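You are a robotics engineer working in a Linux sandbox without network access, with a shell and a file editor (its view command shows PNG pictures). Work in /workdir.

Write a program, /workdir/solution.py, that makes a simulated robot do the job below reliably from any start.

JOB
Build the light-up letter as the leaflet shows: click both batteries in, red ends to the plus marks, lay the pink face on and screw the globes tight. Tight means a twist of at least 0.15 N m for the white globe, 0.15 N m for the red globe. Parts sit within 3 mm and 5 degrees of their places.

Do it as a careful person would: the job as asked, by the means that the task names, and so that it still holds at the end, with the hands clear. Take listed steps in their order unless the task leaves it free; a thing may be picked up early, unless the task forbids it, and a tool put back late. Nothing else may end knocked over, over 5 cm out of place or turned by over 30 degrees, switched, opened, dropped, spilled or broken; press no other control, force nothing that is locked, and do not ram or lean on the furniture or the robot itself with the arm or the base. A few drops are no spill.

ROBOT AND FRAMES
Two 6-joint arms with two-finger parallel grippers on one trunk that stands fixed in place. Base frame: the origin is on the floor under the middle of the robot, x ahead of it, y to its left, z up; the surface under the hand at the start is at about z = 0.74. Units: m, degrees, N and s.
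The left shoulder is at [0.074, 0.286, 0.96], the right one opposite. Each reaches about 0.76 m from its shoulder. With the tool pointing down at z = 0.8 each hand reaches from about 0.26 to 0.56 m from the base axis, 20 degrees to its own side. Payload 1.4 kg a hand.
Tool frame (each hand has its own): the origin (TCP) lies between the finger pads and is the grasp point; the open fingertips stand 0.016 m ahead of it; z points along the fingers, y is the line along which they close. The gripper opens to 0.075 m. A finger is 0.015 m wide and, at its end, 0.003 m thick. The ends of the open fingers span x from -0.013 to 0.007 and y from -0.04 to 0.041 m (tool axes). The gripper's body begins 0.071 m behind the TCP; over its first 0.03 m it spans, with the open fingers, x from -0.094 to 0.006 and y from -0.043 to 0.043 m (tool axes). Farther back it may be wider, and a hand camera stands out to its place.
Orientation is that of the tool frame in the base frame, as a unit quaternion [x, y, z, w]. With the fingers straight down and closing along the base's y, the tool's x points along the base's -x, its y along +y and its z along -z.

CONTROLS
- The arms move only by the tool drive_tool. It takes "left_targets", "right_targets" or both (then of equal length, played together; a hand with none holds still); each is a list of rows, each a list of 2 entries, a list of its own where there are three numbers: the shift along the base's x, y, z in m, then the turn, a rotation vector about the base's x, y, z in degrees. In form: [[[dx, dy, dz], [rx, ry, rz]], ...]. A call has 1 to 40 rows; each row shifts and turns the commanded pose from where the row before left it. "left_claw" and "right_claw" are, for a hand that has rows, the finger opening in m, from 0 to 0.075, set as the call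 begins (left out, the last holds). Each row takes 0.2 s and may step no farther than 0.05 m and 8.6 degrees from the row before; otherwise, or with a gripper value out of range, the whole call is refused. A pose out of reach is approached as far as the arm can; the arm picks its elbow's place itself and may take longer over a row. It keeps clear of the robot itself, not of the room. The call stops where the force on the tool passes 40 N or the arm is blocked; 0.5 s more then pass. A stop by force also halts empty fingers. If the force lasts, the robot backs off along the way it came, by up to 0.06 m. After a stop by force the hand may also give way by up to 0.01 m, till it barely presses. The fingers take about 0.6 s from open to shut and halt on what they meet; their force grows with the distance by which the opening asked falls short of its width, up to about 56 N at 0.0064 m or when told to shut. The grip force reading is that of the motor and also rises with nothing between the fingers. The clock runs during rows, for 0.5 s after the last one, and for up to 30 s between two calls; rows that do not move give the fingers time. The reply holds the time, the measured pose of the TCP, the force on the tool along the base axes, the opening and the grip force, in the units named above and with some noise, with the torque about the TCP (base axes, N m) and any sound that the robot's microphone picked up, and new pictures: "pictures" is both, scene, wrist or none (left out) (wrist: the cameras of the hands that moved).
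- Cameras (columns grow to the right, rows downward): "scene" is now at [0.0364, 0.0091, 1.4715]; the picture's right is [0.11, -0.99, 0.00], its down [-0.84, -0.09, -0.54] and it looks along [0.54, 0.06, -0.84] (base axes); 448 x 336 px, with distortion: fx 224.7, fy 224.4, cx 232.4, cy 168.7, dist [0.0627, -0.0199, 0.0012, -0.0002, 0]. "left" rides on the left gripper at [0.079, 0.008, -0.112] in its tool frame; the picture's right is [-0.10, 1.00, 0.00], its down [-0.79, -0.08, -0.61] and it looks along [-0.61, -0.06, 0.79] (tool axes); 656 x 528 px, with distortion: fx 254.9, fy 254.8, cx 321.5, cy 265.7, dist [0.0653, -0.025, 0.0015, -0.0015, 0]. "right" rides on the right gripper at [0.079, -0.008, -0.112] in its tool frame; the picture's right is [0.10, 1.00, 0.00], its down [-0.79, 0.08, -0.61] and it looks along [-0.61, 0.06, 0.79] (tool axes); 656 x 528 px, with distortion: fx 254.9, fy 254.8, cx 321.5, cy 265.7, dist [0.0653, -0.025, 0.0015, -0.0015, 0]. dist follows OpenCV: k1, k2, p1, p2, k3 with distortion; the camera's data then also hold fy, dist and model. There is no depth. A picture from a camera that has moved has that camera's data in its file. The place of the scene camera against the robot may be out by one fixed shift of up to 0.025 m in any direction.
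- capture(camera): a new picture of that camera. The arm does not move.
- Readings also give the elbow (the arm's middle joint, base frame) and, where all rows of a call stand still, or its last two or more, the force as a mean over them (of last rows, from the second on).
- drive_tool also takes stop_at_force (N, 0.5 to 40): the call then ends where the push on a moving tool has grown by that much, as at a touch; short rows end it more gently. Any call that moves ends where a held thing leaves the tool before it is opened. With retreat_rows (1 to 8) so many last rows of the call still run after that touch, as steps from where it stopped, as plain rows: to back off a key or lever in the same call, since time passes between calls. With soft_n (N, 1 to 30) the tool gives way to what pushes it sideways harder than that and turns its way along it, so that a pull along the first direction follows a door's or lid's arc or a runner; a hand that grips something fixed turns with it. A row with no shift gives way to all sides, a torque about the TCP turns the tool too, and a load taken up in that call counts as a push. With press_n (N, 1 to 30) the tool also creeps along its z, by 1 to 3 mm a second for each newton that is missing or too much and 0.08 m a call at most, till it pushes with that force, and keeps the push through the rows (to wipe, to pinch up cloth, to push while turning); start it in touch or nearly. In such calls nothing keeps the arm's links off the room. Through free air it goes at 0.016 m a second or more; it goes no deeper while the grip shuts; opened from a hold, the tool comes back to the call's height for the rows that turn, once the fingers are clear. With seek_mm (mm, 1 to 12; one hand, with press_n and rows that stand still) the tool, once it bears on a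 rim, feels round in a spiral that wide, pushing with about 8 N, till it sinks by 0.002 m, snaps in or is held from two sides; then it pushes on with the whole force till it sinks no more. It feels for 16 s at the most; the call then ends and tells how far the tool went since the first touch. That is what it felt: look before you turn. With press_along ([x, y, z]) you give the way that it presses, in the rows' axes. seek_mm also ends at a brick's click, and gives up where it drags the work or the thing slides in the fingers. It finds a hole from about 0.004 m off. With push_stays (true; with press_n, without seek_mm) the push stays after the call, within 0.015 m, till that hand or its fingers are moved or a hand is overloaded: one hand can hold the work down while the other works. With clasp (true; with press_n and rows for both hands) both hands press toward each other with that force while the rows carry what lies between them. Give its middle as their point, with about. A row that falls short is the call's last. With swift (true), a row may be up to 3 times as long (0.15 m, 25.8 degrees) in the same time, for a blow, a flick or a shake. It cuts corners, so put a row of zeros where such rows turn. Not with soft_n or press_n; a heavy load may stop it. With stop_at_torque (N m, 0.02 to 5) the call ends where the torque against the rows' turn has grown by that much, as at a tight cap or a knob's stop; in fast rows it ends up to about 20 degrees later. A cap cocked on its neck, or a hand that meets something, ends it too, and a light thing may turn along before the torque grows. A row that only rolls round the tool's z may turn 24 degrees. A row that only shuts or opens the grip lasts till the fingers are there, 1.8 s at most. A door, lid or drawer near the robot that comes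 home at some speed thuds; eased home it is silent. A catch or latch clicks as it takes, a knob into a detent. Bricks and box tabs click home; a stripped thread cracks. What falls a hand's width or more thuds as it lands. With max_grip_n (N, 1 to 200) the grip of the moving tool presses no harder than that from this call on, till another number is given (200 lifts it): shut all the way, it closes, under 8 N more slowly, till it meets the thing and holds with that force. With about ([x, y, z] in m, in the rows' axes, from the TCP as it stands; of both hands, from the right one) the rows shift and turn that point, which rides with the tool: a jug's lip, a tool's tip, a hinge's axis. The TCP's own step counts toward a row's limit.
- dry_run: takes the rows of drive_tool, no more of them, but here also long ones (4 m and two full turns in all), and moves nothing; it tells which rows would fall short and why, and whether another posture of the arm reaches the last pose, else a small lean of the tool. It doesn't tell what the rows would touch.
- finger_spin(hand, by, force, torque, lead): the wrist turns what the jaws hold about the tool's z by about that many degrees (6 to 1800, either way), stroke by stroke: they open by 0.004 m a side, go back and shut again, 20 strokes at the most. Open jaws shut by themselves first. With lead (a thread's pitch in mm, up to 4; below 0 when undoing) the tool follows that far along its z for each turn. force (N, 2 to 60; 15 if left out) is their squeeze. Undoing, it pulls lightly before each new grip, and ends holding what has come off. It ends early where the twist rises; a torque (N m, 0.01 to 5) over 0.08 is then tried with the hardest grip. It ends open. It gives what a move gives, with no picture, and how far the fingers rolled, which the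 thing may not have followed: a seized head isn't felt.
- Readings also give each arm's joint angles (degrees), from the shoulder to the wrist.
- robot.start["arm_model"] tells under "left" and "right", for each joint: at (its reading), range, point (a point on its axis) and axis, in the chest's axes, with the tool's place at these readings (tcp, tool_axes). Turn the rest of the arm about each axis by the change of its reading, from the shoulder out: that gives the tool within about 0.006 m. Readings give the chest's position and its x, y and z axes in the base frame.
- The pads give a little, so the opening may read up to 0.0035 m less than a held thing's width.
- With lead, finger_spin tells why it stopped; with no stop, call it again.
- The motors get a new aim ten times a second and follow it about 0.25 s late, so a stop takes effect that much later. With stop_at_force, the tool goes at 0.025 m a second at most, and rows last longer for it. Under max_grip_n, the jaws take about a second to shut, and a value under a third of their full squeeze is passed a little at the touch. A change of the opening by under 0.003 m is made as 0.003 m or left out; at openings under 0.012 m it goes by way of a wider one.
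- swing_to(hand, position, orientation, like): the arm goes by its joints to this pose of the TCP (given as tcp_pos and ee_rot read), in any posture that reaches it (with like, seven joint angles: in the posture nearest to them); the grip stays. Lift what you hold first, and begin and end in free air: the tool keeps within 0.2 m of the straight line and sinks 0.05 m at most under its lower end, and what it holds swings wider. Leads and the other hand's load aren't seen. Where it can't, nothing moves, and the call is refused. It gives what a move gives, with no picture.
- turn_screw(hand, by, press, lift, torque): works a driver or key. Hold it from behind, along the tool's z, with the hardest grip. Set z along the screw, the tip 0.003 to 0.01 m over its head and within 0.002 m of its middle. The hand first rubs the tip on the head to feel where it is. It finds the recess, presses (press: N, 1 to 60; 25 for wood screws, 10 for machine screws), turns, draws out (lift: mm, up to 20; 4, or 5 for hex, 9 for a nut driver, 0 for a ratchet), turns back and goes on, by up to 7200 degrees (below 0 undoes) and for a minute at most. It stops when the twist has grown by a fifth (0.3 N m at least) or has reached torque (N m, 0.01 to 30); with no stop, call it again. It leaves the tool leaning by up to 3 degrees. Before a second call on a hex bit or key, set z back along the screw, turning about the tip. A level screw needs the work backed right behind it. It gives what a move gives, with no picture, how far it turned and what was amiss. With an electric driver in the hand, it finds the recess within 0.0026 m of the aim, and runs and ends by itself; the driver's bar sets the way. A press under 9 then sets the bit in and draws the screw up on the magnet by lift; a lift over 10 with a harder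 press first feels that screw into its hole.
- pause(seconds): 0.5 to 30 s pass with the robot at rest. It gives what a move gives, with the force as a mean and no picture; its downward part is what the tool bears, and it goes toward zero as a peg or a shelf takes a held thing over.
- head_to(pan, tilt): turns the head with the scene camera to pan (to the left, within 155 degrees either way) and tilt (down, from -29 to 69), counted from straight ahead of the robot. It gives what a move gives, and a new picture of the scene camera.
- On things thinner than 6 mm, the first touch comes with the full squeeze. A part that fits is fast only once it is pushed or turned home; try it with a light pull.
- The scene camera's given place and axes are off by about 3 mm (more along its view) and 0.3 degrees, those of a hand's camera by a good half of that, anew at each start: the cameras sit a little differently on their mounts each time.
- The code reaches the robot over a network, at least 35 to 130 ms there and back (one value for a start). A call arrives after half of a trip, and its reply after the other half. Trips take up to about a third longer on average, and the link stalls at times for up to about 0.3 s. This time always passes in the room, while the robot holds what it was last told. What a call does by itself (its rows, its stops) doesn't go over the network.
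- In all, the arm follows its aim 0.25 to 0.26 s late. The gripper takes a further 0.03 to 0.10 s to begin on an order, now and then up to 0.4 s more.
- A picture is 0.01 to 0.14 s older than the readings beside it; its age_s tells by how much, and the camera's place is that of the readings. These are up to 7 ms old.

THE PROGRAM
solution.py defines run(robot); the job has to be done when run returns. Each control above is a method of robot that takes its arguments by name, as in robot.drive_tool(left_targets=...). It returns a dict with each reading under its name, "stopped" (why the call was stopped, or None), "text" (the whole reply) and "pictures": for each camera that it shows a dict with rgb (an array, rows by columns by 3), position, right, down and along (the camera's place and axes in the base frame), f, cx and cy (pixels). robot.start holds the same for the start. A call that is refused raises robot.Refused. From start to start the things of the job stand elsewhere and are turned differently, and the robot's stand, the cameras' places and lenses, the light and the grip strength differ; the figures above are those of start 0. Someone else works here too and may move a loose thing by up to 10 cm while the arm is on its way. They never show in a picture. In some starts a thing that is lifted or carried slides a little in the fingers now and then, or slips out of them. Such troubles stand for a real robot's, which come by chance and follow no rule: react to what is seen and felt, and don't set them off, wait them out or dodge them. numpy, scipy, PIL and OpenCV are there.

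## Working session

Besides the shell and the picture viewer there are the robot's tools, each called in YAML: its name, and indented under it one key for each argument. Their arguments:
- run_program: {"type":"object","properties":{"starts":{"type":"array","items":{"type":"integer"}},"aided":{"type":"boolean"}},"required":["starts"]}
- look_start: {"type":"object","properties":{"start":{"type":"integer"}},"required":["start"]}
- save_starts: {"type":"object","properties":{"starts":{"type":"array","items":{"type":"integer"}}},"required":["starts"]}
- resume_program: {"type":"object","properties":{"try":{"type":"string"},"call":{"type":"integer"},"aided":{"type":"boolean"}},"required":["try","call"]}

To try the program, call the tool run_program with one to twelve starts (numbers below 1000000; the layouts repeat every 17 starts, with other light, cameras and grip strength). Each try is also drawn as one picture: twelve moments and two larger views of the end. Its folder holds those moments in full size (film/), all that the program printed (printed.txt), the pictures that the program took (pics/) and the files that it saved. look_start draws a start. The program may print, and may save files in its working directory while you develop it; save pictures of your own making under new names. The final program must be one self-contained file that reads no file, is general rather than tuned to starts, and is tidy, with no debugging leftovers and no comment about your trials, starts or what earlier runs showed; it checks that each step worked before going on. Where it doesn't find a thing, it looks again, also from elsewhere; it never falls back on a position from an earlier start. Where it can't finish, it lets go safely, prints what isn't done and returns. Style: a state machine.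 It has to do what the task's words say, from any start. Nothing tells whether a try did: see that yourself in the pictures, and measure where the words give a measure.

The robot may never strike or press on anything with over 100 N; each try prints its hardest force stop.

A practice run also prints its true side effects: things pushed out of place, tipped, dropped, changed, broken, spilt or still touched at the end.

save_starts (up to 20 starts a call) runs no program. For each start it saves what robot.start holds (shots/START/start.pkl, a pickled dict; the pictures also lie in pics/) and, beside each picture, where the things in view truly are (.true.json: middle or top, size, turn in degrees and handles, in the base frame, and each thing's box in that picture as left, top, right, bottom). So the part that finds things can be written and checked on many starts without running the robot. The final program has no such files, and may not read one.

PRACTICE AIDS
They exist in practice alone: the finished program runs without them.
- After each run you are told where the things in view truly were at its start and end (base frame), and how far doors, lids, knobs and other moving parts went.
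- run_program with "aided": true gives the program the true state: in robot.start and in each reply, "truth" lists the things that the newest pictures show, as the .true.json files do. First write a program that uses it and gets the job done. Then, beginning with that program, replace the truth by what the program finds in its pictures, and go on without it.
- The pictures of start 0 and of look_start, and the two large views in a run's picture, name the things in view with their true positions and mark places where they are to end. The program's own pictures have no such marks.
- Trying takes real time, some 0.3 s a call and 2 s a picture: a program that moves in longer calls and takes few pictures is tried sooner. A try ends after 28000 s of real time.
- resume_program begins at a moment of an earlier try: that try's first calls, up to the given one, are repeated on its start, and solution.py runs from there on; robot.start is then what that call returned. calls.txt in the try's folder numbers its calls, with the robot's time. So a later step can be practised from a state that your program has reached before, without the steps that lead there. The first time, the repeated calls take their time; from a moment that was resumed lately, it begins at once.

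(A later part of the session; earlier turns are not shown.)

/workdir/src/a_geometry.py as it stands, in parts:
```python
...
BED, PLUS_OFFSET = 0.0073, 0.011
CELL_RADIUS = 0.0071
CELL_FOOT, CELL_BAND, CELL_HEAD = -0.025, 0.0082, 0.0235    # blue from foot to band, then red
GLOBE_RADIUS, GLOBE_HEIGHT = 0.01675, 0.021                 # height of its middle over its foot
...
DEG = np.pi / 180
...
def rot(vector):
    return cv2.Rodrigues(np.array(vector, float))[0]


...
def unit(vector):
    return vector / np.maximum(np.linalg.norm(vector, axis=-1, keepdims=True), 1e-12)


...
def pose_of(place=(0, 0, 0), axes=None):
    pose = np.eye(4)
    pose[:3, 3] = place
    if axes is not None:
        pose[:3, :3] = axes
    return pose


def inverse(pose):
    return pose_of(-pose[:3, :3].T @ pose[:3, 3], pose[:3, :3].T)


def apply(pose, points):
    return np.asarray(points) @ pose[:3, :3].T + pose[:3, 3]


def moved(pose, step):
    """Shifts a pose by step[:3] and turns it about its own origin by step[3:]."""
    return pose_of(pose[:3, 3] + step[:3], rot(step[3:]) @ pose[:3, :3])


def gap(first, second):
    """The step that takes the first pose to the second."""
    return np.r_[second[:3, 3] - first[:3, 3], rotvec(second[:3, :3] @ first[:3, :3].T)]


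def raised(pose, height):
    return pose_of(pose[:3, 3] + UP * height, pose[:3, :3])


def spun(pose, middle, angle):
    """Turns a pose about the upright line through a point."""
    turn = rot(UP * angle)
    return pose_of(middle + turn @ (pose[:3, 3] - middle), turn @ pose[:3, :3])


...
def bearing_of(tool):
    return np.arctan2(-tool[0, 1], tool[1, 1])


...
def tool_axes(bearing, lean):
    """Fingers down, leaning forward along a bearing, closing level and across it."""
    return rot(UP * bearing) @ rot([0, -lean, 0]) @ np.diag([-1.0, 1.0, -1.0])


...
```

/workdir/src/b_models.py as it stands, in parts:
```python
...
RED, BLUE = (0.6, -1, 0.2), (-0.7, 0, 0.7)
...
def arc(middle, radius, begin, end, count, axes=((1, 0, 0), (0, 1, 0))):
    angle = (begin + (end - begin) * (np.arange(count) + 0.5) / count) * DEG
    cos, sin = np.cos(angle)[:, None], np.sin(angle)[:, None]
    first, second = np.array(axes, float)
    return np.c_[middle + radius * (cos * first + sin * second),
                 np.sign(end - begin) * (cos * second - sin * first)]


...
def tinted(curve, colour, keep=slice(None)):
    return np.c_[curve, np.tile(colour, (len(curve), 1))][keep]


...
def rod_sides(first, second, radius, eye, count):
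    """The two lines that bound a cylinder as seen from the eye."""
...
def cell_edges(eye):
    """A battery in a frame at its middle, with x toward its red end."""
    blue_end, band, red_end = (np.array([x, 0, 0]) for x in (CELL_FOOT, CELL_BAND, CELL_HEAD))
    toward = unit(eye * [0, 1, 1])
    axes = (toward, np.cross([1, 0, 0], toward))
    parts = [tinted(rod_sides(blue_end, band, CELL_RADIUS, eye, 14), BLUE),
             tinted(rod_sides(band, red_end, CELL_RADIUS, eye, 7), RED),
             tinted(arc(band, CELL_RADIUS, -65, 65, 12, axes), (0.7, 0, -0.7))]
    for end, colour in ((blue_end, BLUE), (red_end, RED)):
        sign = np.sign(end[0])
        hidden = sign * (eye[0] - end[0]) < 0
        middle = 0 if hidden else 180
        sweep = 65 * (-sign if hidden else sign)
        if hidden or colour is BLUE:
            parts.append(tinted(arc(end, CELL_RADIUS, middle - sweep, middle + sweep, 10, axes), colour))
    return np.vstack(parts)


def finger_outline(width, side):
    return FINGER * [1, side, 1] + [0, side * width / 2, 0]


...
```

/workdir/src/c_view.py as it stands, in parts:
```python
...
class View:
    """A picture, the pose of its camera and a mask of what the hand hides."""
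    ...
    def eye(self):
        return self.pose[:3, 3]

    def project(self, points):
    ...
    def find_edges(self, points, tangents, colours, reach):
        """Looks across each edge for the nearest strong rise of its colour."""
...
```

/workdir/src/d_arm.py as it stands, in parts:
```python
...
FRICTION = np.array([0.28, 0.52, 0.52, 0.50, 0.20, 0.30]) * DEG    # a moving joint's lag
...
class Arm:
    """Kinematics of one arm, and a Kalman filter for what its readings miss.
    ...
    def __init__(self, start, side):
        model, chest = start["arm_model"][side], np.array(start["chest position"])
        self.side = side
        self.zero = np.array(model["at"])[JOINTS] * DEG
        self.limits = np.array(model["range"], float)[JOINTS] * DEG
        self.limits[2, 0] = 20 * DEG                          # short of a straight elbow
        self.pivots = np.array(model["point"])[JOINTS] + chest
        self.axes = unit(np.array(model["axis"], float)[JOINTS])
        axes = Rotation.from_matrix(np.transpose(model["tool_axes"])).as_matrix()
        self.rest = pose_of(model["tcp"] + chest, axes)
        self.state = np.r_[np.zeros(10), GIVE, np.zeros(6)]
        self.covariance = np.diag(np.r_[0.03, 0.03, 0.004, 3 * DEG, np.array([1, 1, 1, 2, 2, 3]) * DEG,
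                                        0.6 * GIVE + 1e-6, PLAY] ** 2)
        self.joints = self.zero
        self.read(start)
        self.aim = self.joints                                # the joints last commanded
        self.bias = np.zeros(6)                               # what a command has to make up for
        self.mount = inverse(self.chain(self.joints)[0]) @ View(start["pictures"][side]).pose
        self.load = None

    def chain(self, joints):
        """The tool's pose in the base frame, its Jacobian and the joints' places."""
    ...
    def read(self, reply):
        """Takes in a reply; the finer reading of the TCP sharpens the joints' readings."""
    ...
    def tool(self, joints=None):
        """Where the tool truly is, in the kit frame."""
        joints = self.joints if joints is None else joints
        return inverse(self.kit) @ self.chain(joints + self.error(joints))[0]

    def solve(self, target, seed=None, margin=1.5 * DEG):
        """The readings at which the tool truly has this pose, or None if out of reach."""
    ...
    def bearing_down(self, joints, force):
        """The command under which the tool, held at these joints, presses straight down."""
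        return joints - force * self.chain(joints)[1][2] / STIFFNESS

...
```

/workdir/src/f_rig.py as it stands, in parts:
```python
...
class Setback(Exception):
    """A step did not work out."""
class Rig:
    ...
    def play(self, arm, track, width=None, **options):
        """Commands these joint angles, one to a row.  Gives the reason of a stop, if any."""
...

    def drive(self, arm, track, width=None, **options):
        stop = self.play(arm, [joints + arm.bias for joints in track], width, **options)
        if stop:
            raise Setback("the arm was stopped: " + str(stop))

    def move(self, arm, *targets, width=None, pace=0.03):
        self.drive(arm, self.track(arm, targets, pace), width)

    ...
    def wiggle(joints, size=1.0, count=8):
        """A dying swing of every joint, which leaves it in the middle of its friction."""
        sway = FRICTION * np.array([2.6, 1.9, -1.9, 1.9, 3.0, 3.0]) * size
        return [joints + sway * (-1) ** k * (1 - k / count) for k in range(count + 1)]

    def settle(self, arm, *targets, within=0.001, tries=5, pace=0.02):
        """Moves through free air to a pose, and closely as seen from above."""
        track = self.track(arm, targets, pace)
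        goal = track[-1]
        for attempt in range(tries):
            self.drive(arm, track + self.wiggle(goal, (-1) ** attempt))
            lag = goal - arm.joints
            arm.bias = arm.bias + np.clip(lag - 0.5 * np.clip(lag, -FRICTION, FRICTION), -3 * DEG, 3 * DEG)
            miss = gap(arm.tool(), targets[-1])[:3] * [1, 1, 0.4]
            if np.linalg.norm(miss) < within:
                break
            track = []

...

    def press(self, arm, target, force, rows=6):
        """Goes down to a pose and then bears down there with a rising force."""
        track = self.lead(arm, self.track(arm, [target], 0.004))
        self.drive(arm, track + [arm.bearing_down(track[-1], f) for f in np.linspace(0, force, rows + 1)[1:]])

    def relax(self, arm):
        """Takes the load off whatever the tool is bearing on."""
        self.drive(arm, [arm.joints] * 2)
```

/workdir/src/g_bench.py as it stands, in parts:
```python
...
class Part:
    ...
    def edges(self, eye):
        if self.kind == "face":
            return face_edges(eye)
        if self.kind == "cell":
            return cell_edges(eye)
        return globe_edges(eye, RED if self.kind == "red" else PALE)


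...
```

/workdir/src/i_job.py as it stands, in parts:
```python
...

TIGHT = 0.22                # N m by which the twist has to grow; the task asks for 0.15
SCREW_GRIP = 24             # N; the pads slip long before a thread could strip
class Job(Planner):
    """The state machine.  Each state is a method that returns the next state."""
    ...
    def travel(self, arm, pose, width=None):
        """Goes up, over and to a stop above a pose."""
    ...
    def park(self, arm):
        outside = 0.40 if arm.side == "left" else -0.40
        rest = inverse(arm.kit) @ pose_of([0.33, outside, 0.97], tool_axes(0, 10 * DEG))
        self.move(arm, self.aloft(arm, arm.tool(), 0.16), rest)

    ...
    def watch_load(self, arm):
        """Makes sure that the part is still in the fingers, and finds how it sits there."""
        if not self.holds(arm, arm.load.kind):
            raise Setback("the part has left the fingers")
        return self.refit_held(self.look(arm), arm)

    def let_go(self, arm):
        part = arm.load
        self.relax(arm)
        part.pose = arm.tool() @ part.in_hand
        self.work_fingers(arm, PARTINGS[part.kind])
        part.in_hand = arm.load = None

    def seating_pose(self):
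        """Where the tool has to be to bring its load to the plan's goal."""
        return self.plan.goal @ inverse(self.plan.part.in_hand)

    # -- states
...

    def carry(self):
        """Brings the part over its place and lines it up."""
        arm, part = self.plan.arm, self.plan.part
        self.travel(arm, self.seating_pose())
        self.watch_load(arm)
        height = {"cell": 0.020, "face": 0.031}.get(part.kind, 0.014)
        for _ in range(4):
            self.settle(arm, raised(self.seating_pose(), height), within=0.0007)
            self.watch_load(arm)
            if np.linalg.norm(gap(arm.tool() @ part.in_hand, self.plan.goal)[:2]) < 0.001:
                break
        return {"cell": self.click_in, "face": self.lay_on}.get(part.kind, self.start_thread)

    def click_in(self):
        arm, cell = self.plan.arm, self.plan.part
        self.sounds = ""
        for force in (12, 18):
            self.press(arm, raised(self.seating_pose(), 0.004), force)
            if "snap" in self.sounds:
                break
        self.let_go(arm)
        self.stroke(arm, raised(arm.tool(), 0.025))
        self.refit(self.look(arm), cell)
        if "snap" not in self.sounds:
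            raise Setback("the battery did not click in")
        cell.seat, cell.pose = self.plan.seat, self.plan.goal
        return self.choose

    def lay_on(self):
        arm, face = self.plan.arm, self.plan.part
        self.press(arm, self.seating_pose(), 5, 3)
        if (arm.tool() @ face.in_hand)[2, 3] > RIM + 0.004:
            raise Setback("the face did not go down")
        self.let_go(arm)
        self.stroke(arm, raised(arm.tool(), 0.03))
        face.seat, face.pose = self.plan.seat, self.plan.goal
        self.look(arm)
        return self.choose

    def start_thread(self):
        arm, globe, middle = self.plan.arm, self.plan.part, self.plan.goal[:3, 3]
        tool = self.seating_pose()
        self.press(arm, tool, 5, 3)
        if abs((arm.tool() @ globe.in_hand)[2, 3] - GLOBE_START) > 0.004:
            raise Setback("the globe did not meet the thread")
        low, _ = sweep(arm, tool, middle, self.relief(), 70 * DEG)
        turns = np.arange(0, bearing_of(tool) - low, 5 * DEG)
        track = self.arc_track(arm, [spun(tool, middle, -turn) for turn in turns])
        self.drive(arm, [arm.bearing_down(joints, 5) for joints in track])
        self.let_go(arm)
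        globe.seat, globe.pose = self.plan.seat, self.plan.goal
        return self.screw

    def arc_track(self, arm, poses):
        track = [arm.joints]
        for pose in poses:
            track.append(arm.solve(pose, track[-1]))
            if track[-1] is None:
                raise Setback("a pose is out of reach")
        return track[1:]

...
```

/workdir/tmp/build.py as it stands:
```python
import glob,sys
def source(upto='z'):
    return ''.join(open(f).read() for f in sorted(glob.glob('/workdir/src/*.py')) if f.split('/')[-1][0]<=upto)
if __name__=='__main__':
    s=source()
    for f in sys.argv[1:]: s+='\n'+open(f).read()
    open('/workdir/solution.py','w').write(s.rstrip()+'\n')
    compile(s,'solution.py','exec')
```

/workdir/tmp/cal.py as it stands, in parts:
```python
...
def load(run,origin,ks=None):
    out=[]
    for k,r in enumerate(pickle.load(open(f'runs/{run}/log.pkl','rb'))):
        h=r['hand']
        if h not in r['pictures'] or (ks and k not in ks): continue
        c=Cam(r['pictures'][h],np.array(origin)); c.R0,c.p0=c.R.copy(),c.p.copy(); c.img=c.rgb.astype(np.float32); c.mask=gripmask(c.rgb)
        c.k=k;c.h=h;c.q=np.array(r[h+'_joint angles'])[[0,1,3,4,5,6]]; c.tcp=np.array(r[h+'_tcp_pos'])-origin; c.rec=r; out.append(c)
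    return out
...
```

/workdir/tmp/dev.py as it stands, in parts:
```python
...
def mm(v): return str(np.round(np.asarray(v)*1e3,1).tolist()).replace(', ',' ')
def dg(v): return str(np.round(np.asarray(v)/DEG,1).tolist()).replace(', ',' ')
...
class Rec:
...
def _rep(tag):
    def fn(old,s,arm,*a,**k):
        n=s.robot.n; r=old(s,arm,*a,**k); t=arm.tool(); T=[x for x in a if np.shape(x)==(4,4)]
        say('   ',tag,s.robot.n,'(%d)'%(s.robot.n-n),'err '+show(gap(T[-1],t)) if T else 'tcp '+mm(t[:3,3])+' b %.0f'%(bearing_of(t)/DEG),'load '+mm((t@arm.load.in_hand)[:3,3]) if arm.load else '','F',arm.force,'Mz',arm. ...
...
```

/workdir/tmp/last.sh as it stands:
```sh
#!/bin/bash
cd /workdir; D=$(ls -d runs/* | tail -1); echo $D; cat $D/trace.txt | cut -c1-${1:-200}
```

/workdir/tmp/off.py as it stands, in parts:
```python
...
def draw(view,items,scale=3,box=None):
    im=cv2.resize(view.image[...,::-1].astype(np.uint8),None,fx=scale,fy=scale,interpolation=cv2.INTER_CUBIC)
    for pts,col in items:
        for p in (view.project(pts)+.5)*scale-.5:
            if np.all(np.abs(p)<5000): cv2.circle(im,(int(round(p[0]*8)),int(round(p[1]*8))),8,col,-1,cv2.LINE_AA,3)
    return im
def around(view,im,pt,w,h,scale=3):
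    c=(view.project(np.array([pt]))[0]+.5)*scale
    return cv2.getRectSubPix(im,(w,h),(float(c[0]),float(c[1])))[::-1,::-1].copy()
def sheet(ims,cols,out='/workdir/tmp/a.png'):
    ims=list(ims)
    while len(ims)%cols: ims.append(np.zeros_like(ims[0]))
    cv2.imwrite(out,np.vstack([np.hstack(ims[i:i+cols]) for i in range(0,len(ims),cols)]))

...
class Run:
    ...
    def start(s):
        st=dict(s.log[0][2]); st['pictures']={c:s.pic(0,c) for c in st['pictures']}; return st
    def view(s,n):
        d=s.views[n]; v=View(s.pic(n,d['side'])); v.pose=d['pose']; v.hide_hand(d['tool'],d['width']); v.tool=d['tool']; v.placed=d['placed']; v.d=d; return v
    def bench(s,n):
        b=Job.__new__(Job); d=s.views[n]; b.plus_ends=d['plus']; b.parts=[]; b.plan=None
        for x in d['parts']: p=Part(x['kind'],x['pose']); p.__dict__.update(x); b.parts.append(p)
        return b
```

```bash
cd /workdir; tmp/last.sh | head -120
```

```text
runs/022_start1
== survey 0 t=0 
   look 3 in 200 1.00 [20.4 0.9 7.9] [-1.4 2.7 2.1]
     fit face  159 1.00 by [-1.8 -0.7 2.1] [-0.1 -0.4 -0.1] at [0.2 255.3 10.1] [-0.1 -0.4 -0.1] true [-0.0 255.0 10.0] yaw 0.0 tilt 0
   look 6 in 351 0.99 [-1.1 4.0 -0.2] [0.4 0.2 0.0]
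     fit white  47 0.78 by [1.0 -2.6 0.1] [0.0 0.0 0.0] at [67.0 -164.6 21.1]  true [67.5 -165.0 21.0] yaw -90.0 tilt 0
     fit red  52 0.87 by [1.8 -5.0 0.1] [0.0 0.0 0.0] at [136.8 -200.0 21.1]  true [137.5 -200.0 21.0] yaw -90.0 tilt 0
   look 8 in 326 0.96 [2.1 -0.5 0.5] [0.1 -0.0 -0.0]
     fit face  85 0.40 by [-1.5 2.3 -1.2] [0.4 0.2 0.3] at [188.5 154.3 6.8] [-0.3 0.7 -179.7] true [-0.0 255.0 10.0] yaw 0.0 tilt 0
     fit white  39 0.65 by [-2.7 4.8 -0.2] [0.0 0.0 0.0] at [69.3 -238.2 20.8]  true [67.5 -235.0 21.0] yaw -90.0 tilt 0
   look 11 in 334 0.94 [12.6 -0.6 4.5] [-0.7 -2.2 -1.6]
     fit cell  66 0.89 by [0.4 -0.3 -2.3] [-0.0 -0.1 -0.3] at [-31.6 -220.3 7.7] [-0.0 -0.1 -0.3] true [-32.5 -220.0 11.0] yaw 0.0 tilt 0
     fit cell  65 0.88 by [0.5 -0.5 -2.4] [0.0 -0.1 0.2] at [-31.5 -164.5 7.6] [0.0 -0.1 0.2] true [-32.5 -165.0 11.0] yaw 0.0 tilt 0
     fit white  2 0.06 by [0.6 0.8 -0.0] [0.0 0.0 0.0] at [-104.4 -287.2 21.0]  true [67.5 -235.0 21.0] yaw -90.0 tilt 0
     fit red  58 0.97 by [-0.9 -2.1 -0.0] [0.0 0.0 0.0] at [68.1 -305.1 21.0]  true [67.5 -305.0 21.0] yaw -90.0 tilt 0
   look 13 in 400 0.96 [-2.0 -1.4 -0.2] [-0.1 0.3 -0.1]
   look 15 in 288 0.97 [0.0 0.3 -0.2] [0.1 -0.0 0.1]
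     fit white  40 0.67 by [-3.8 6.0 -0.2] [0.0 0.0 0.0] at [137.2 -270.0 20.8]  true [137.5 -270.0 21.0] yaw -90.0 tilt 0
== choose 15 t=29.7 
== approach 15 t=29.7 cell0 right lean 30 b 0 cost 2.6
   look 17 in 265 0.82 [-0.7 0.4 -1.1] [-0.0 0.2 0.2]
     fit cell  68 0.92 by [-0.5 -0.6 1.5] [0.0 -0.5 -0.1] at [-32.0 -165.1 9.2] [0.0 -0.6 0.1] true [-32.5 -165.0 11.0] yaw 0.0 tilt 0
== pick 17 t=32.9 
    settle 18 (1) err [-0.3 -0.8 -1.2] [-0.0 0.2 -0.1]  F [ 0.1 -0.5  0.4] Mz -0.02 w 33.7 g 0
   look 19 in 142 0.67 [-0.2 -0.3 -0.1] [-0.0 0.1 -0.0]
     fit cell  53 0.72 by [-0.0 0.2 0.7] [-0.0 -0.4 -0.5] at [-32.0 -164.9 9.9] [-0.0 -1.0 -0.4] true [-32.5 -165.0 11.0] yaw 0.0 tilt 0
    stroke 20 (1) err [-0.1 -0.6 0.6] [0.1 0.1 0.1]  F [-0.7 -1.2  3.1] Mz -0.02 w 33.7 g 0
    work_fingers 21 (1) tcp [-37.5 -164.9 21.8] b -0  F [0.77 0.29 1.07] Mz -0.02 w 12.9 g 56
    stroke 22 (1) err [0.7 0.8 -0.7] [-0.0 0.2 -0.0] load [-31.4 -164.0 29.2] F [-0.1 -0.4 -1.7] Mz 0.03 w 12.9 g 56
== carry 22 t=41.3 
   look 25 in 149 0.99 [0.5 -0.5 0.3] [0.0 -0.1 -0.2]
     fit cell held 21 0.84 by [-0.3 0.0 0.4] [-0.0 0.5 -0.0] at [119.4 -53.0 85.2] [0.1 0.1 0.1] true [118.5 -53.0 86.0] yaw 0.0 tilt 3
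    settle 30 (5) err [-0.6 2.5 1.6] [0.0 0.1 -0.1] load [119.4 -49.5 36.4] F [ 6.6  4.2 -1.1] Mz 0.04 w 12.9 g 56
   look 31 in 143 0.96 [-0.3 0.9 -0.1] [0.0 -0.0 0.1]
     fit cell held 15 0.88 by [0.0 0.2 0.6] [-0.0 0.5 -0.1] at [119.7 -49.6 36.7] [0.0 0.6 -0.1] true [118.5 -50.0 37.0] yaw 0.0 tilt 3
    settle 36 (5) err [-1.5 0.1 -1.4] [-0.3 0.2 0.0] load [118.4 -52.0 33.4] F [-4.  -1.5 -0.8] Mz 0.0 w 12.9 g 56
   look 37 in 143 0.95 [0.3 -0.4 0.2] [-0.0 -0.1 -0.1]
     fit cell held 10 0.67 by [0.2 0.1 0.8] [-0.0 1.5 -0.1] at [119.3 -53.0 34.5] [-0.3 1.7 -0.1] true [118.5 -53.0 35.0] yaw 0.0 tilt 3
    settle 39 (2) err [-0.2 -0.6 -0.5] [-0.0 0.0 -0.1] load [119.8 -52.6 34.3] F [ 0.2  0.4 -0.1] Mz -0.01 w 12.9 g 56
   look 40 in 143 0.95 [-0.2 0.1 -0.1] [-0.0 0.0 0.0]
     fit cell held 14 0.88 by [-0.5 0.1 0.5] [-0.0 -0.7 -0.1] at [119.1 -52.4 34.6] [-0.0 -0.7 -0.2] true [118.5 -53.0 35.0] yaw 0.0 tilt 3
== click_in 40 t=78.8 
    press 41 (1) err [-1.4 -2.3 -2.2] [-0.1 0.4 -0.0] load [118.5 -54.3 16.6] F [8.2 2.3 2.9] Mz -0.01 w 12.9 g 56
    press 42 (1) err [-3.7 -1.2 -6.9] [-0.5 0.9 0.0] load [116.1 -53.3 11.9] F [ 2.5  1.3 17.3] Mz 0.02 w 12.9 g 56
    work_fingers 44 (1) tcp [114.9 -52.2 28.8] b -0 load [120.1 -52.2 16.9] F [-0.4   0.12  0.06] Mz 0.0 w 24.1 g 0
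    stroke 45 (1) err [1.2 -1.9 -0.1] [0.0 -0.2 -0.1]  F [ 7.4  3.1 -1.8] Mz -0.01 w 24.1 g 0
   look 46 in 132 0.94 [0.0 0.8 -0.2] [0.1 -0.0 0.1]
     fit cell  39 0.78 by [-0.0 -0.4 -0.4] [-0.0 0.1 1.3] at [120.0 -52.1 16.7] [-0.3 0.3 1.3] true [119.5 -53.0 19.0] yaw 0.0 tilt 10
!!  Setback('the battery did not click in')
```

```bash
cd /workdir; cat > tmp/t13.py <<'E'
from off import *
R=Run(int(sys.argv[1])); ims=[]
for n in map(int,sys.argv[3:]):
    v=R.view(n); b=R.bench(n); c=[p for p in b.parts if p.kind==sys.argv[2]]
    P=[v.tool@p.in_hand if p.in_hand is not None else p.pose for p in c]; k=int(np.argmin([np.linalg.norm(x[:3,3]-v.tool[:3,3]) for x in P]))
    e=c[k].edges(apply(inverse(P[k]),v.eye))
    ims.append(around(v,draw(v,[(apply(P[k],e[:,:3]),(0,255,0))],4),P[k][:3,3],440,440,4))
sheet(ims,3)
E
cd tmp; python3 t13.py 22 cell 17 19 25 31 40 46
```

```text
(no output)
```

View /workdir/tmp/a.png

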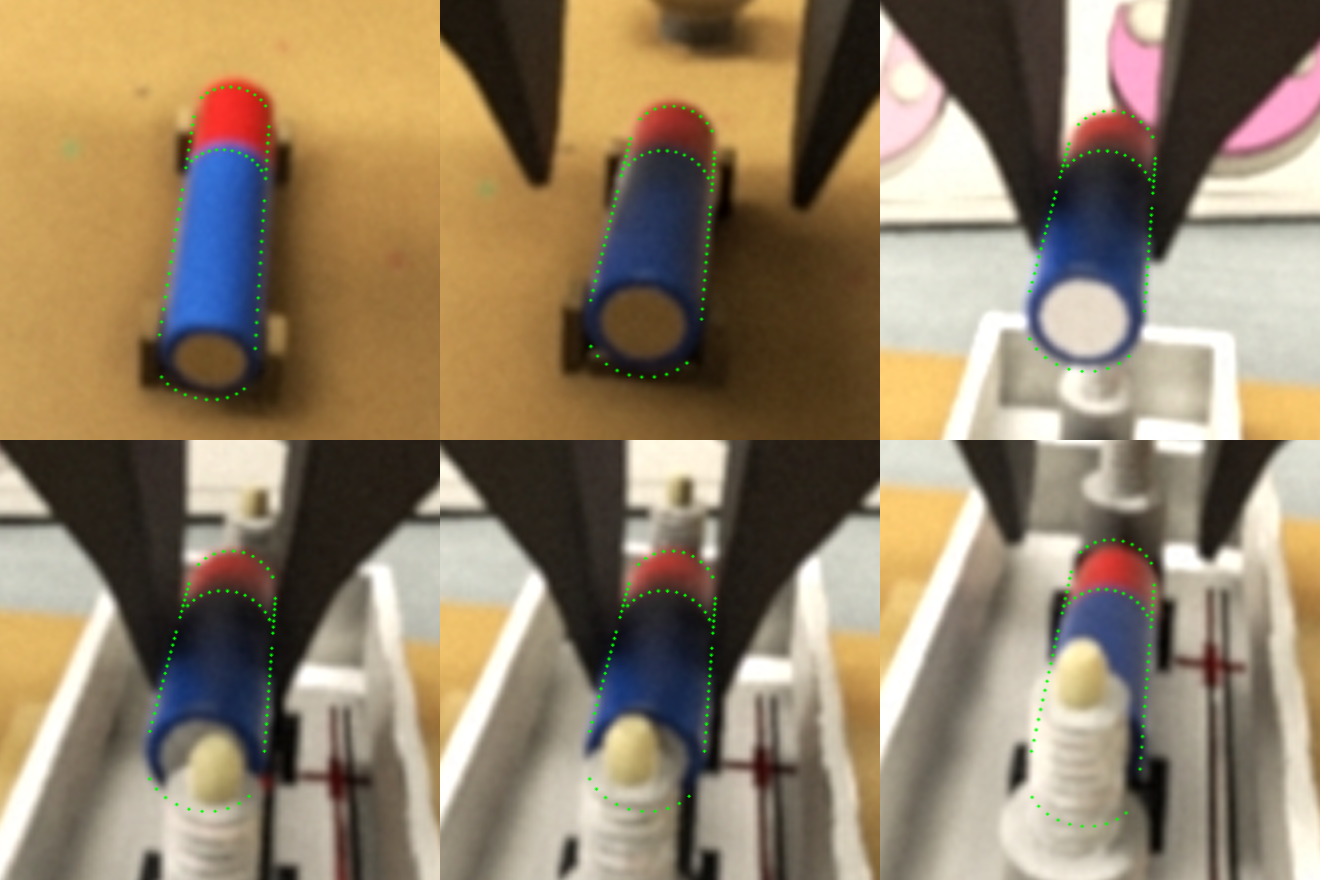

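```bash
cd /workdir; cat >> tmp/off.py <<'E'
def lags(R,side,lo,hi):
    st=R.start(); a=Arm(st,side); pose=a.chain(a.aim)[0]
    for name,kw,r,n in R.log[1:]:
        if name!='drive_tool' or side+'_targets' not in kw: continue
        for s,t in kw[side+'_targets']: pose=moved(pose,np.r_[s,np.array(t)*DEG])
        a.read(r); aim=a.joints.copy()
        for _ in range(8):
            p,J,_=a.chain(aim); aim=aim+np.linalg.solve(J,gap(p,pose))
        if r['stopped']: pose=a.chain(a.joints)[0]
        if lo<=n<=hi: print(n,len(kw[side+'_targets']),r['time_s'],'q',np.round(a.joints/DEG,2),'lag',np.round((aim-a.joints)/DEG,2),'F',a.force,'M',a.moment)
E
cd tmp; python3 -c "
from off import *
lags(Run(22),'right',23,44)"
```

```text
23 4 42.7 q [ 14.84  21.73 114.71  14.6   96.28  11.6 ] lag [ 0.02 -0.55 -0.13 -0.04  0.04  0.08] F [ 0.   0.  -3.2] M [ 0.03 -0.04  0.01]
24 7 44.8 q [21.99 64.34 38.82 48.6  99.3  17.8 ] lag [ 0.03  0.9  -1.58  0.71  0.19  0.17] F [-10.6  -5.1  -1.6] M [ 0.06 -0.05  0.05]
25 1 45.6 q [21.99 64.32 38.8  48.59 99.3  17.7 ] lag [ 0.03  0.92 -1.56  0.72  0.19  0.27] F [-3.66 -1.73 -0.31] M [ 0.01 -0.02  0.06]
26 12 48.7 q [22.13 67.4  44.97 40.26 99.29 17.9 ] lag [ 0.   -0.64  0.15 -0.23  0.11 -0.05] F [ 2.6  1.5 -0.4] M [0.01 0.02 0.04]
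27 9 51.1 q [22.08 66.5  44.91 40.31 99.3  17.7 ] lag [ 0.02 -0.    0.26 -0.35  0.14  0.14] F [-4.7 -1.4 -0.7] M [ 0.01 -0.02 -0.01]
28 9 53.6 q [21.91 67.35 43.89 40.76 99.3  17.8 ] lag [ 0.19 -0.66  1.36 -0.9   0.19  0.12] F [0.5 0.1 0.7] M [-0.02  0.    0.01]
29 9 56.0 q [22.28 66.68 46.3  39.41 99.31 17.8 ] lag [-0.1  -0.23 -0.13  0.05  0.22  0.16] F [-4.  -2.7 -0.6] M [ 0.04 -0.04 -0.01]
30 9 58.4 q [22.32 67.06 44.28 40.79 99.49 18.2 ] lag [-0.24 -0.51  0.92 -0.88  0.07 -0.21] F [ 6.6  4.2 -1.1] M [-0.02  0.02  0.04]
31 1 59.3 q [22.17 67.11 44.26 40.75 99.51 18.1 ] lag [-0.09 -0.55  0.93 -0.85  0.06 -0.11] F [ 0.48 -0.02 -0.16] M [0.02 0.03 0.01]
32 10 62.0 q [21.78 66.73 46.2  39.28 99.4  17.7 ] lag [ 0.06 -0.28 -0.48  0.2   0.13  0.11] F [ 3.   1.2 -0.3] M [0.04 0.   0.  ]
33 9 64.4 q [21.88 67.21 43.11 41.21 99.41 18.  ] lag [ 0.04 -0.69  1.73 -1.14  0.14 -0.1 ] F [-7.7 -3.3 -0.2] M [ 0.03 -0.04 -0.02]
34 9 67.1 q [22.08 66.63 45.41 40.   99.6  17.9 ] lag [-0.12 -0.29  1.11 -0.78 -0.06 -0.06] F [9.1 3.8 0.5] M [-0.03  0.07  0.01]
35 9 69.5 q [21.81 66.92 45.81 39.5  99.2  17.8 ] lag [ 0.09 -0.46  0.54 -0.22  0.25  0.02] F [-3.5 -1.8 -0.5] M [-0.01 -0.01  0.02]
36 9 71.9 q [22.09 66.9  45.22 40.22 99.6  17.9 ] lag [-0.11 -0.47  0.64 -0.57 -0.04 -0.04] F [-4.  -1.5 -0.8] M [ 0.03 -0.01  0.  ]
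37 1 72.8 q [22.   66.9  45.21 40.21 99.5  17.8 ] lag [-0.03 -0.48  0.65 -0.56  0.06  0.06] F [-2.09 -0.91 -0.52] M [-0.02 -0.01  0.03]
38 10 75.5 q [22.03 67.09 44.99 40.19 99.29 17.9 ] lag [-0.05 -0.66  0.79 -0.6   0.12 -0.03] F [-6.4 -2.8  0.7] M [ 0.02  0.03 -0.01]
39 9 77.9 q [21.99 66.82 45.3  39.99 99.4  18.  ] lag [-0.01 -0.49  0.52 -0.44  0.05 -0.13] F [ 0.2  0.4 -0.1] M [ 0.01  0.01 -0.01]
40 1 78.8 q [21.99 66.82 45.3  39.99 99.4  18.  ] lag [-0.01 -0.49  0.52 -0.44  0.05 -0.13] F [ 0.36  0.22 -0.29] M [0.01 0.02 0.  ]
41 10 81.5 q [21.83 67.99 46.89 37.6  99.29 17.8 ] lag [ 0.15  4.65  3.38  4.21 -0.69 -0.03] F [8.2 2.3 2.9] M [-0.07  0.06 -0.01]
42 8 83.7 q [22.08 68.46 46.9  37.67 99.5  17.9 ] lag [-0.05  6.32  4.38  7.15 -1.29 -0.09] F [ 2.5  1.3 17.3] M [ 0.   -0.19  0.02]
43 4 85.2 q [22.1  68.55 45.73 38.   99.6  17.9 ] lag [-0.05 -0.61  1.81 -0.83 -0.03 -0.08] F [4.4 1.3 0.4] M [-0.06  0.16  0.  ]
44 1 86.6 q [22.08 68.6  45.7  38.01 99.71 17.9 ] lag [-0.04 -0.66  1.83 -0.83 -0.13 -0.08] F [-0.4   0.12  0.06] M [-0.03  0.01  0.  ]
```

```bash
cd /workdir; cat > tmp/x11.py <<'E'
def run(robot):
    b=Job(Rec(robot)); rng=np.random.default_rng(0)
    for a in b.arms.values(): a.state[:3]=[.4945,-.04,.749]
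    b.park(b.arms['left']); a=b.arms['right']
    for name,T in (('far',pose_of([.115,-.052,.09],tool_axes(0,30*DEG))),('near',pose_of([-.03,-.052,.09],tool_axes(0,10*DEG)))):
        b.move(a,T); q=a.solve(T)
        def slow(size,count):
            w=b.wiggle(q,size,count); return [x for j in w for x in (j,j)]
        def down(pace,h=.02,rest=0): 
            n=int(h/pace); return [a.solve(raised(T,h+.005),q)]*3+[a.solve(raised(T,h*(1-k/n)),q) for k in range(n+1)]+[q]*rest
        V={'w1':b.wiggle(q),'w2':b.wiggle(q,2,12),'slow1.3':slow(1.3,8),'slow2':slow(2,10),'down5':down(.005),'down2':down(.002),'down10':down(.01)}
        for k,track in V.items():
            E=[];Q=[]
            for i in range(7):
                b.play(a,[a.solve(moved(T,np.r_[rng.normal(0,.006,3)+[-.006,0,.012],0,0,0]),q)]*3)
                b.play(a,track); b.play(a,[a.aim]); E.append(gap(T,a.tool())[:3]); Q.append(q-a.joints)
            print(name,k,len(track),'mean',mm(np.mean(E,0)),'sd',mm(np.std(E,0)),'lag',dg(np.mean(Q,0)),'sd',np.round(np.std(Q,0)/DEG,2))
E
python3 tmp/build.py tmp/dev.py tmp/x11.py
```

```text
(no output)
```

run_program:
  starts: [1]
  aided: true

```text
start 1: the program ran to its end; ended at 527 s after 297 calls; force stops 0; side effects: none; picture: runs/023_start1/film.png
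truly, at the start (base frame, m): marquee letter face middle [0.546, 0.215, 0.763], turned 0.0 degrees; battery middle [0.462, -0.205, 0.76], turned 0.0 degrees; battery middle [0.462, -0.26, 0.76], turned 0.0 degrees; white globe middle [0.562, -0.205, 0.768], turned -90.0 degrees; red globe middle [0.562, -0.345, 0.768], turned -90.0 degrees; white globe middle [0.562, -0.275, 0.768], turned -90.0 degrees; red globe middle [0.632, -0.24, 0.768], turned -90.0 degrees; white globe middle [0.632, -0.31, 0.768], turned -90.0 degrees; marquee letter shell middle [0.546, -0.04, 0.773], turned 0.0 degrees; marquee letter work board middle [0.547, -0.04, 0.75], turned -90.0 degrees
truly, at the end (base frame, m): marquee letter face middle [0.546, 0.215, 0.763], turned 0.0 degrees; battery middle [0.462, -0.205, 0.76], turned 0.0 degrees; battery middle [0.462, -0.26, 0.76], turned 0.0 degrees; white globe middle [0.562, -0.205, 0.768], turned -90.0 degrees; red globe middle [0.562, -0.345, 0.768], turned -90.0 degrees; white globe middle [0.562, -0.275, 0.768], turned -90.0 degrees; red globe middle [0.632, -0.24, 0.768], turned -90.0 degrees; white globe middle [0.632, -0.31, 0.768], turned -90.0 degrees; marquee letter shell middle [0.546, -0.04, 0.773], turned 0.0 degrees; marquee letter work board middle [0.547, -0.04, 0.75], turned -90.0 degrees; lanyard peg middle [0.58, 0.677, 0.772], turned -90.0 degrees; marquee letter leaflet middle [0.89, -0.141, 0.873], turned -78.0 degrees; drying block middle [0.555, 0.702, 0.748], turned -90.0 degrees
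far w1 9 mean [-0.2 0.6 -1.7] sd [0.9 0.5 1.9] lag [-0.1 -0.4 0.4 -0.2 0.0 -0.1] sd [0.06 0.33 0.75 0.4  0.08 0.11]
far w2 13 mean [-0.6 1.1 -2.3] sd [1.0 0.7 2.9] lag [-0.1 -0.4 0.3 -0.2 -0.1 -0.2] sd [0.07 0.34 0.73 0.41 0.07 0.12]
far slow1.3 18 mean [-0.6 0.3 -2.9] sd [0.7 0.6 1.8] lag [-0.1 -0.1 -0.4 0.4 -0.1 -0.2] sd [0.08 0.35 0.71 0.48 0.1  0.09]
far slow2 22 mean [-0.2 1.0 -1.0] sd [0.9 0.7 2.0] lag [-0.1 -0.1 -0.1 0.2 -0.2 -0.3] sd [0.09 0.38 0.64 0.37 0.1  0.12]
far down5 8 mean [-1.5 1.8 -0.9] sd [1.2 1.0 3.0] lag [-0.3 0.2 -0.6 0.3 -0.4 -0.5] sd [0.11 0.43 0.69 0.29 0.07 0.15]
far down2 14 mean [-2.4 1.3 -2.4] sd [1.0 0.7 1.9] lag [-0.3 0.5 -1.4 0.7 -0.4 -0.5] sd [0.07 0.28 0.65 0.31 0.08 0.09]
far down10 6 mean [-2.7 1.6 -0.2] sd [0.9 0.8 2.6] lag [-0.3 0.8 -1.6 0.7 -0.4 -0.6] sd [0.09 0.37 0.7  0.41 0.07 0.1 ]
near w1 9 mean [-2.9 1.7 -1.9] sd [0.7 0.3 0.8] lag [-0.4 0.3 -0.9 0.6 -0.3 -0.6] sd [0.04 0.24 0.33 0.15 0.09 0.13]
near w2 13 mean [-2.9 2.1 -1.8] sd [0.7 0.7 1.3] lag [-0.5 0.3 -1.0 0.6 -0.4 -0.6] sd [0.06 0.27 0.35 0.23 0.06 0.09]
near slow1.3 18 mean [-3.1 2.4 -1.7] sd [0.6 0.6 0.9] lag [-0.5 0.3 -0.8 0.5 -0.3 -0.6] sd [0.1  0.12 0.2  0.13 0.09 0.07]
near slow2 22 mean [-3.6 1.8 -3.3] sd [0.6 0.5 1.6] lag [-0.4 0.3 -1.2 0.8 -0.2 -0.4] sd [0.06 0.21 0.37 0.31 0.1  0.17]
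near down5 8 mean [-3.0 1.6 0.9] sd [0.9 0.7 0.4] lag [-0.3 0.9 -1.5 0.9 -0.0 -0.5] sd [0.1  0.17 0.32 0.16 0.05 0.18]
near down2 14 mean [-3.6 -0.6 0.9] sd [1.3 0.4 0.4] lag [-0.1 1.2 -2.0 1.1 -0.1 -0.3] sd [0.1  0.17 0.38 0.16 0.01 0.09]
near down10 6 mean [-4.4 -1.0 1.1] sd [0.7 0.6 0.4] lag [-0.1 1.6 -2.5 1.3 -0.1 -0.3] sd [0.08 0.16 0.25 0.12 0.01 0.07]
```

```bash
cd /workdir; cat > tmp/t14.py <<'E'
from off import *
V=[]
R=Run(22); V+=[(R.view(n),'22/%d'%n) for n in (11,17,19)]
for r,i,s,d,n in pickle.load(open('/workdir/tmp/views.pkl','rb')):
    v=View.__new__(View); v.__dict__=d; V.append((v,'%s/%d'%(r[:3],i)))
def groups(eye):
    toward=unit(eye*[0,1,1]); axes=(toward,np.cross([1,0,0],toward)); X=lambda x:np.array([x,0,0])
    G={'side':tinted(rod_sides(X(-.024),X(.008),CELL_RADIUS,eye,14),BLUE),'rside':tinted(rod_sides(X(.009),X(.023),CELL_RADIUS,eye,7),RED),
       'band':tinted(arc(X(CELL_BAND),CELL_RADIUS,-50,50,12,axes),(.7,0,-.7))}
    if eye[0]<.02: G['head']=tinted(arc(X(CELL_HEAD),CELL_RADIUS,50,-50,10,axes),RED)
    if eye[0]<-.06:
        G['foot']=tinted(arc(X(CELL_FOOT),CELL_RADIUS,230,130,10,axes),BLUE)
        G['captop']=tinted(arc(X(CELL_FOOT),.0055,-50,50,10,axes),BLUE); G['capbot']=tinted(arc(X(CELL_FOOT),.0055,130,230,10,axes),BLUE)
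        G['capside']=np.vstack([tinted(arc(X(CELL_FOOT),.0055,a,a+40,5,axes),BLUE) for a in(70,250)])
    return G
for v,tag in V:
    for y in (-.165,-.22):
        p=np.array([-.0328,y,.011]); d=np.linalg.norm(v.eye-p)
        if d>.32: continue
        out=[]
        for k,e in groups(v.eye-p).items():
            P=e[:,:3]+p; hits,normal,found,seen=v.find_edges(P,e[:,3:6],e[:,6:],3)
            if found.mean()<.6: continue
            r=((hits-v.project(P))*normal).sum(1)[found]; out.append('%s %.1f'%(k,np.mean(r)))
        if len(out)>2: print(tag,'d %.2f'%d,'el %.0f'%(np.arctan2(v.eye[2]-p[2],p[0]-v.eye[0])/DEG),' '.join(out))
E
cd tmp; python3 t14.py
```

```text
22/11 d 0.31 el 75 side 0.3 rside 0.2 band -0.5 head 0.1 foot 2.0 captop -0.3
22/11 d 0.31 el 75 side 0.3 rside 0.3 band -0.2 head 0.0 foot 2.3 captop -0.0
22/17 d 0.19 el 48 side 0.4 rside -0.1 band -0.6 head 0.7 foot -1.4 captop -0.4 capbot -0.5 capside -1.0
22/17 d 0.19 el 48 side 0.5 rside 0.3 band -0.7 head 0.7 foot -1.4 captop -0.4 capbot -0.3 capside -1.1
22/19 d 0.15 el 31 side 0.8 band -0.4 head 0.7 foot -1.3 captop -1.2 capbot -0.3 capside -0.9
22/19 d 0.16 el 31 side 0.4 rside 0.4 band -0.8 head 0.9 foot -1.2 captop -1.0 capbot -0.0 capside -1.0
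004/3 d 0.28 el 94 rside 0.6 band -0.3 head -0.8
004/3 d 0.31 el 94 rside 0.8 band -0.0 head -1.0
004/6 d 0.24 el 77 side 0.9 rside 1.1 band -1.1 head 0.5
004/15 d 0.26 el 105 side 0.7 rside 0.9 band -1.0
004/15 d 0.30 el 105 side 0.9 rside 1.4 band -0.9
004/16 d 0.19 el 94 side 1.1 rside 0.6 band -1.6 head -0.1
004/16 d 0.18 el 94 side 0.5 rside 0.3 band -1.6 head -0.1
004/18 d 0.17 el 74 side 0.5 rside 0.4 band -1.0 head 0.5
004/18 d 0.16 el 74 side 0.4 rside 0.5 band -1.0 head 0.2
004/19 d 0.16 el 79 side 0.7 rside 0.3 band -1.3 head 0.8
004/19 d 0.13 el 79 side 1.1 rside 0.9 band -1.8 head 0.9
003/11 d 0.22 el 94 side 0.8 rside 0.6 band -0.9 head -0.4
003/11 d 0.21 el 94 side 0.3 rside 0.2 band -0.8 head -0.6
003/12 d 0.17 el 67 side 0.4 rside 0.4 band -0.6 head 0.6 captop -0.4 capside -1.2
003/12 d 0.17 el 67 side 0.3 rside 0.6 band -0.7 head 0.3 captop -0.4 capbot -0.1 capside -1.1
003/17 d 0.29 el 57 side 0.4 band -0.8 foot -1.4 captop -0.5 capside -1.4
003/17 d 0.31 el 57 side 0.6 rside 0.6 band -0.7 head 0.6 captop -0.3 capbot -0.3 capside -1.3
003/18 d 0.23 el 88 side 0.3 rside 0.2 band -0.6 head -0.3
```

```bash
cd /workdir
python3 - <<'E'
p='/workdir/src/a_geometry.py'; s=open(p).read()
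s=s.replace("CELL_RADIUS = 0.0071\nCELL_FOOT, CELL_BAND, CELL_HEAD = -0.025, 0.0082, 0.0235","CELL_RADIUS, CELL_CAP = 0.0071, 0.0047                      # the cap is the bare end at its foot\nCELL_FOOT, CELL_BAND, CELL_HEAD = -0.025, 0.0074, 0.0238")
open(p,'w').write(s)
p='/workdir/src/b_models.py'; s=open(p).read()
a=s.index("    for end, colour in ((blue_end, BLUE)"); b=s.index("def finger_outline")
s=s[:a]+'''    if eye[0] < CELL_HEAD:
        parts.append(tinted(arc(red_end, CELL_RADIUS, 60, -60, 12, axes), RED))
    if eye[0] > CELL_FOOT:
        parts.append(tinted(arc(blue_end, CELL_RADIUS, -60, 60, 12, axes), BLUE))
    elif unit(eye - blue_end)[0] < -0.45:
        parts.append(tinted(arc(blue_end, CELL_CAP, 0, 360, 24, axes), BLUE))
    else:
        parts.append(tinted(arc(blue_end, CELL_CAP, -50, 50, 10, axes), BLUE))
    return np.vstack(parts)


'''+s[b:]
open(p,'w').write(s)
p='/workdir/src/f_rig.py'; s=open(p).read()
s=s.replace('''            lag = goal - arm.joints
            arm.bias = arm.bias + np.clip(lag - 0.5 * np.clip(lag, -FRICTION, FRICTION), -3 * DEG, 3 * DEG)
''','''            arm.bias = arm.bias + np.clip(goal - arm.joints, -4 * DEG, 4 * DEG) * max(0.5 - 0.1 * attempt, 0.3)
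''')
a=s.index("    def press(self"); b=s.index("    def relax")
s=s[:a]+'''    def press(self, arm, *steps):
        """Goes through (pose, force) steps, bearing down harder or less as it goes."""
        track, pose, force = [arm.joints], arm.tool(), 0
        commands = []
        for target, push in steps:
            step = gap(pose, target)
            count = int(max(np.linalg.norm(step[:3]) / 0.004, np.linalg.norm(step[3:]) / (5 * DEG),
                            abs(push - force) / 2.5)) + 1
            for share in np.arange(1, count + 1) / count:
                track.append(arm.solve(moved(pose, step * share), track[-1]))
                if track[-1] is None:
                    raise Setback("a pose is out of reach")
                commands.append(arm.bearing_down(track[-1], force + (push - force) * share))
            pose, force = target, push
        self.drive(arm, commands)

'''+s[b:]
open(p,'w').write(s)
p='/workdir/src/i_job.py'; s=open(p).read()
s=s.replace('''    def seating_pose(self):
        """Where the tool has to be to bring its load to the plan's goal."""
        return self.plan.goal @ inverse(self.plan.part.in_hand)
''','''    def tool_for(self, along=0.0, up=0.0, tilt=0.0):
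        """Where the tool has to be to bring its load to the plan's goal, or thus far off it."""
        return self.plan.goal @ pose_of([along, 0, up], rot([0, -tilt, 0])) @ inverse(self.plan.part.in_hand)
''')
a=s.index("    def carry(self)"); b=s.index("        self.let_go(arm)",a)
s=s[:a]+'''    def carry(self):
        """Brings the part over its place and lines it up."""
        arm, part = self.plan.arm, self.plan.part
        ready = {"cell": (0.003, 0.024, CELL_TILT), "face": (0, 0.032)}.get(part.kind, (0, 0.015))
        self.travel(arm, self.tool_for(*ready))
        self.watch_load(arm)
        for _ in range(3):
            self.settle(arm, self.tool_for(*ready), tries=4)
            self.watch_load(arm)
            if np.linalg.norm(gap(arm.tool(), self.tool_for(*ready))[:2]) < 0.0015:
                break
        return {"cell": self.click_in, "face": self.lay_on}.get(part.kind, self.start_thread)

    def click_in(self):
        """Blue end first: down onto the clips, back against the end wall, level, and press."""
        arm, cell = self.plan.arm, self.plan.part
        self.sounds = ""
        landing = self.tool_for(0.003, 0.009, CELL_TILT)
        self.press(arm, (landing, 0), (landing, 2.5), (self.tool_for(-0.0025, 0.009, CELL_TILT), 2.5),
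                   (self.tool_for(-0.0015, 0.004), 3), (self.tool_for(-0.0005, 0.002), 11))
        if "snap" not in self.sounds:
            self.press(arm, *[(self.tool_for(along, 0.002), 17) for along in (0, 0.003, -0.003, 0)])
'''+s[b:]
s=s.replace("self.press(arm, self.seating_pose(), 5, 3)","self.press(arm, (self.tool_for(), 0), (self.tool_for(), 4))")
s=s.replace('''        tool = self.seating_pose()
        self.press(arm, tool, 5, 3)''','''        tool = self.tool_for()
        self.press(arm, (tool, 0), (tool, 4))''')
s=s.replace('''        track = self.arc_track(arm, [spun(tool, middle, -turn) for turn in turns])
        self.drive(arm, [arm.bearing_down(joints, 5) for joints in track])
''','''        self.press(arm, *[(spun(tool, middle, -turn), 5) for turn in turns])
''')
s=s.replace("np.arange(0, bearing_of(tool) - low, 5 * DEG)","np.arange(0, bearing_of(tool) - low, 4.5 * DEG)")
s=s.replace("TIGHT = 0.22 ","CELL_TILT = 10 * DEG\nTIGHT = 0.22 ")
open(p,'w').write(s)
p='/workdir/src/f_rig.py'; s=open(p).read()
s=s.replace('''        track, pose, force = [arm.joints], arm.tool(), 0
        commands = []
''','''        track, pose, force, commands = [arm.joints], arm.tool(), arm.push, []
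''')
s=s.replace('''        self.drive(arm, commands)
''','''        self.drive(arm, commands)
        arm.push = force
''')
s=s.replace('''    def drive(self, arm, track, width=None, **options):
''','''    def drive(self, arm, track, width=None, **options):
        arm.push = 0
''')
open(p,'w').write(s)
p='/workdir/src/d_arm.py'; s=open(p).read()
s=s.replace('''        self.mount = inverse''','''        self.push = 0                                         # the downward force last commanded
        self.mount = inverse''')
open(p,'w').write(s)
p='/workdir/tmp/dev.py'; s=open(p).read()
s=s.replace("T=[x for x in a if np.shape(x)==(4,4)]","T=[x[0] if type(x) is tuple else x for x in a if type(x) is tuple or np.shape(x)==(4,4)]")
open(p,'w').write(s)
E
python3 tmp/build.py tmp/dev.py
```

```text
(no output)
```

run_program:
  starts: [1]
  aided: true

```text
start 1: the program ran to its end; ended at 133 s after 70 calls; force stops 0; side effects: none; picture: runs/024_start1/film.png
truly, at the start (base frame, m): marquee letter face middle [0.546, 0.215, 0.763], turned 0.0 degrees; battery middle [0.462, -0.205, 0.76], turned 0.0 degrees; battery middle [0.462, -0.26, 0.76], turned 0.0 degrees; white globe middle [0.562, -0.205, 0.768], turned -90.0 degrees; red globe middle [0.562, -0.345, 0.768], turned -90.0 degrees; white globe middle [0.562, -0.275, 0.768], turned -90.0 degrees; red globe middle [0.632, -0.24, 0.768], turned -90.0 degrees; white globe middle [0.632, -0.31, 0.768], turned -90.0 degrees; marquee letter shell middle [0.546, -0.04, 0.773], turned 0.0 degrees; marquee letter work board middle [0.547, -0.04, 0.75], turned -90.0 degrees
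truly, at the end (base frame, m): marquee letter face middle [0.56, -0.088, 0.784], turned -27.0 degrees; battery middle [0.615, -0.093, 0.764], turned 0.0 degrees; battery middle [0.535, -0.093, 0.764], turned 0.0 degrees; white globe middle [0.562, -0.205, 0.768], turned -90.0 degrees; red globe middle [0.562, -0.345, 0.768], turned -90.0 degrees; white globe middle [0.562, -0.275, 0.768], turned -90.0 degrees; red globe middle [0.632, -0.24, 0.768], turned -90.0 degrees; white globe middle [0.632, -0.31, 0.768], turned -90.0 degrees; marquee letter shell middle [0.546, -0.041, 0.773], turned 0.0 degrees; marquee letter work board middle [0.547, -0.04, 0.75], turned -90.0 degrees; marquee letter leaflet middle [0.89, -0.141, 0.873], turned -78.0 degrees
Setback: the arm was stopped: stopped in row 10 (left hand): the held thing left the tool; the commanded pose is now the measured one
calls 70 pictures 20 time 132.9
```

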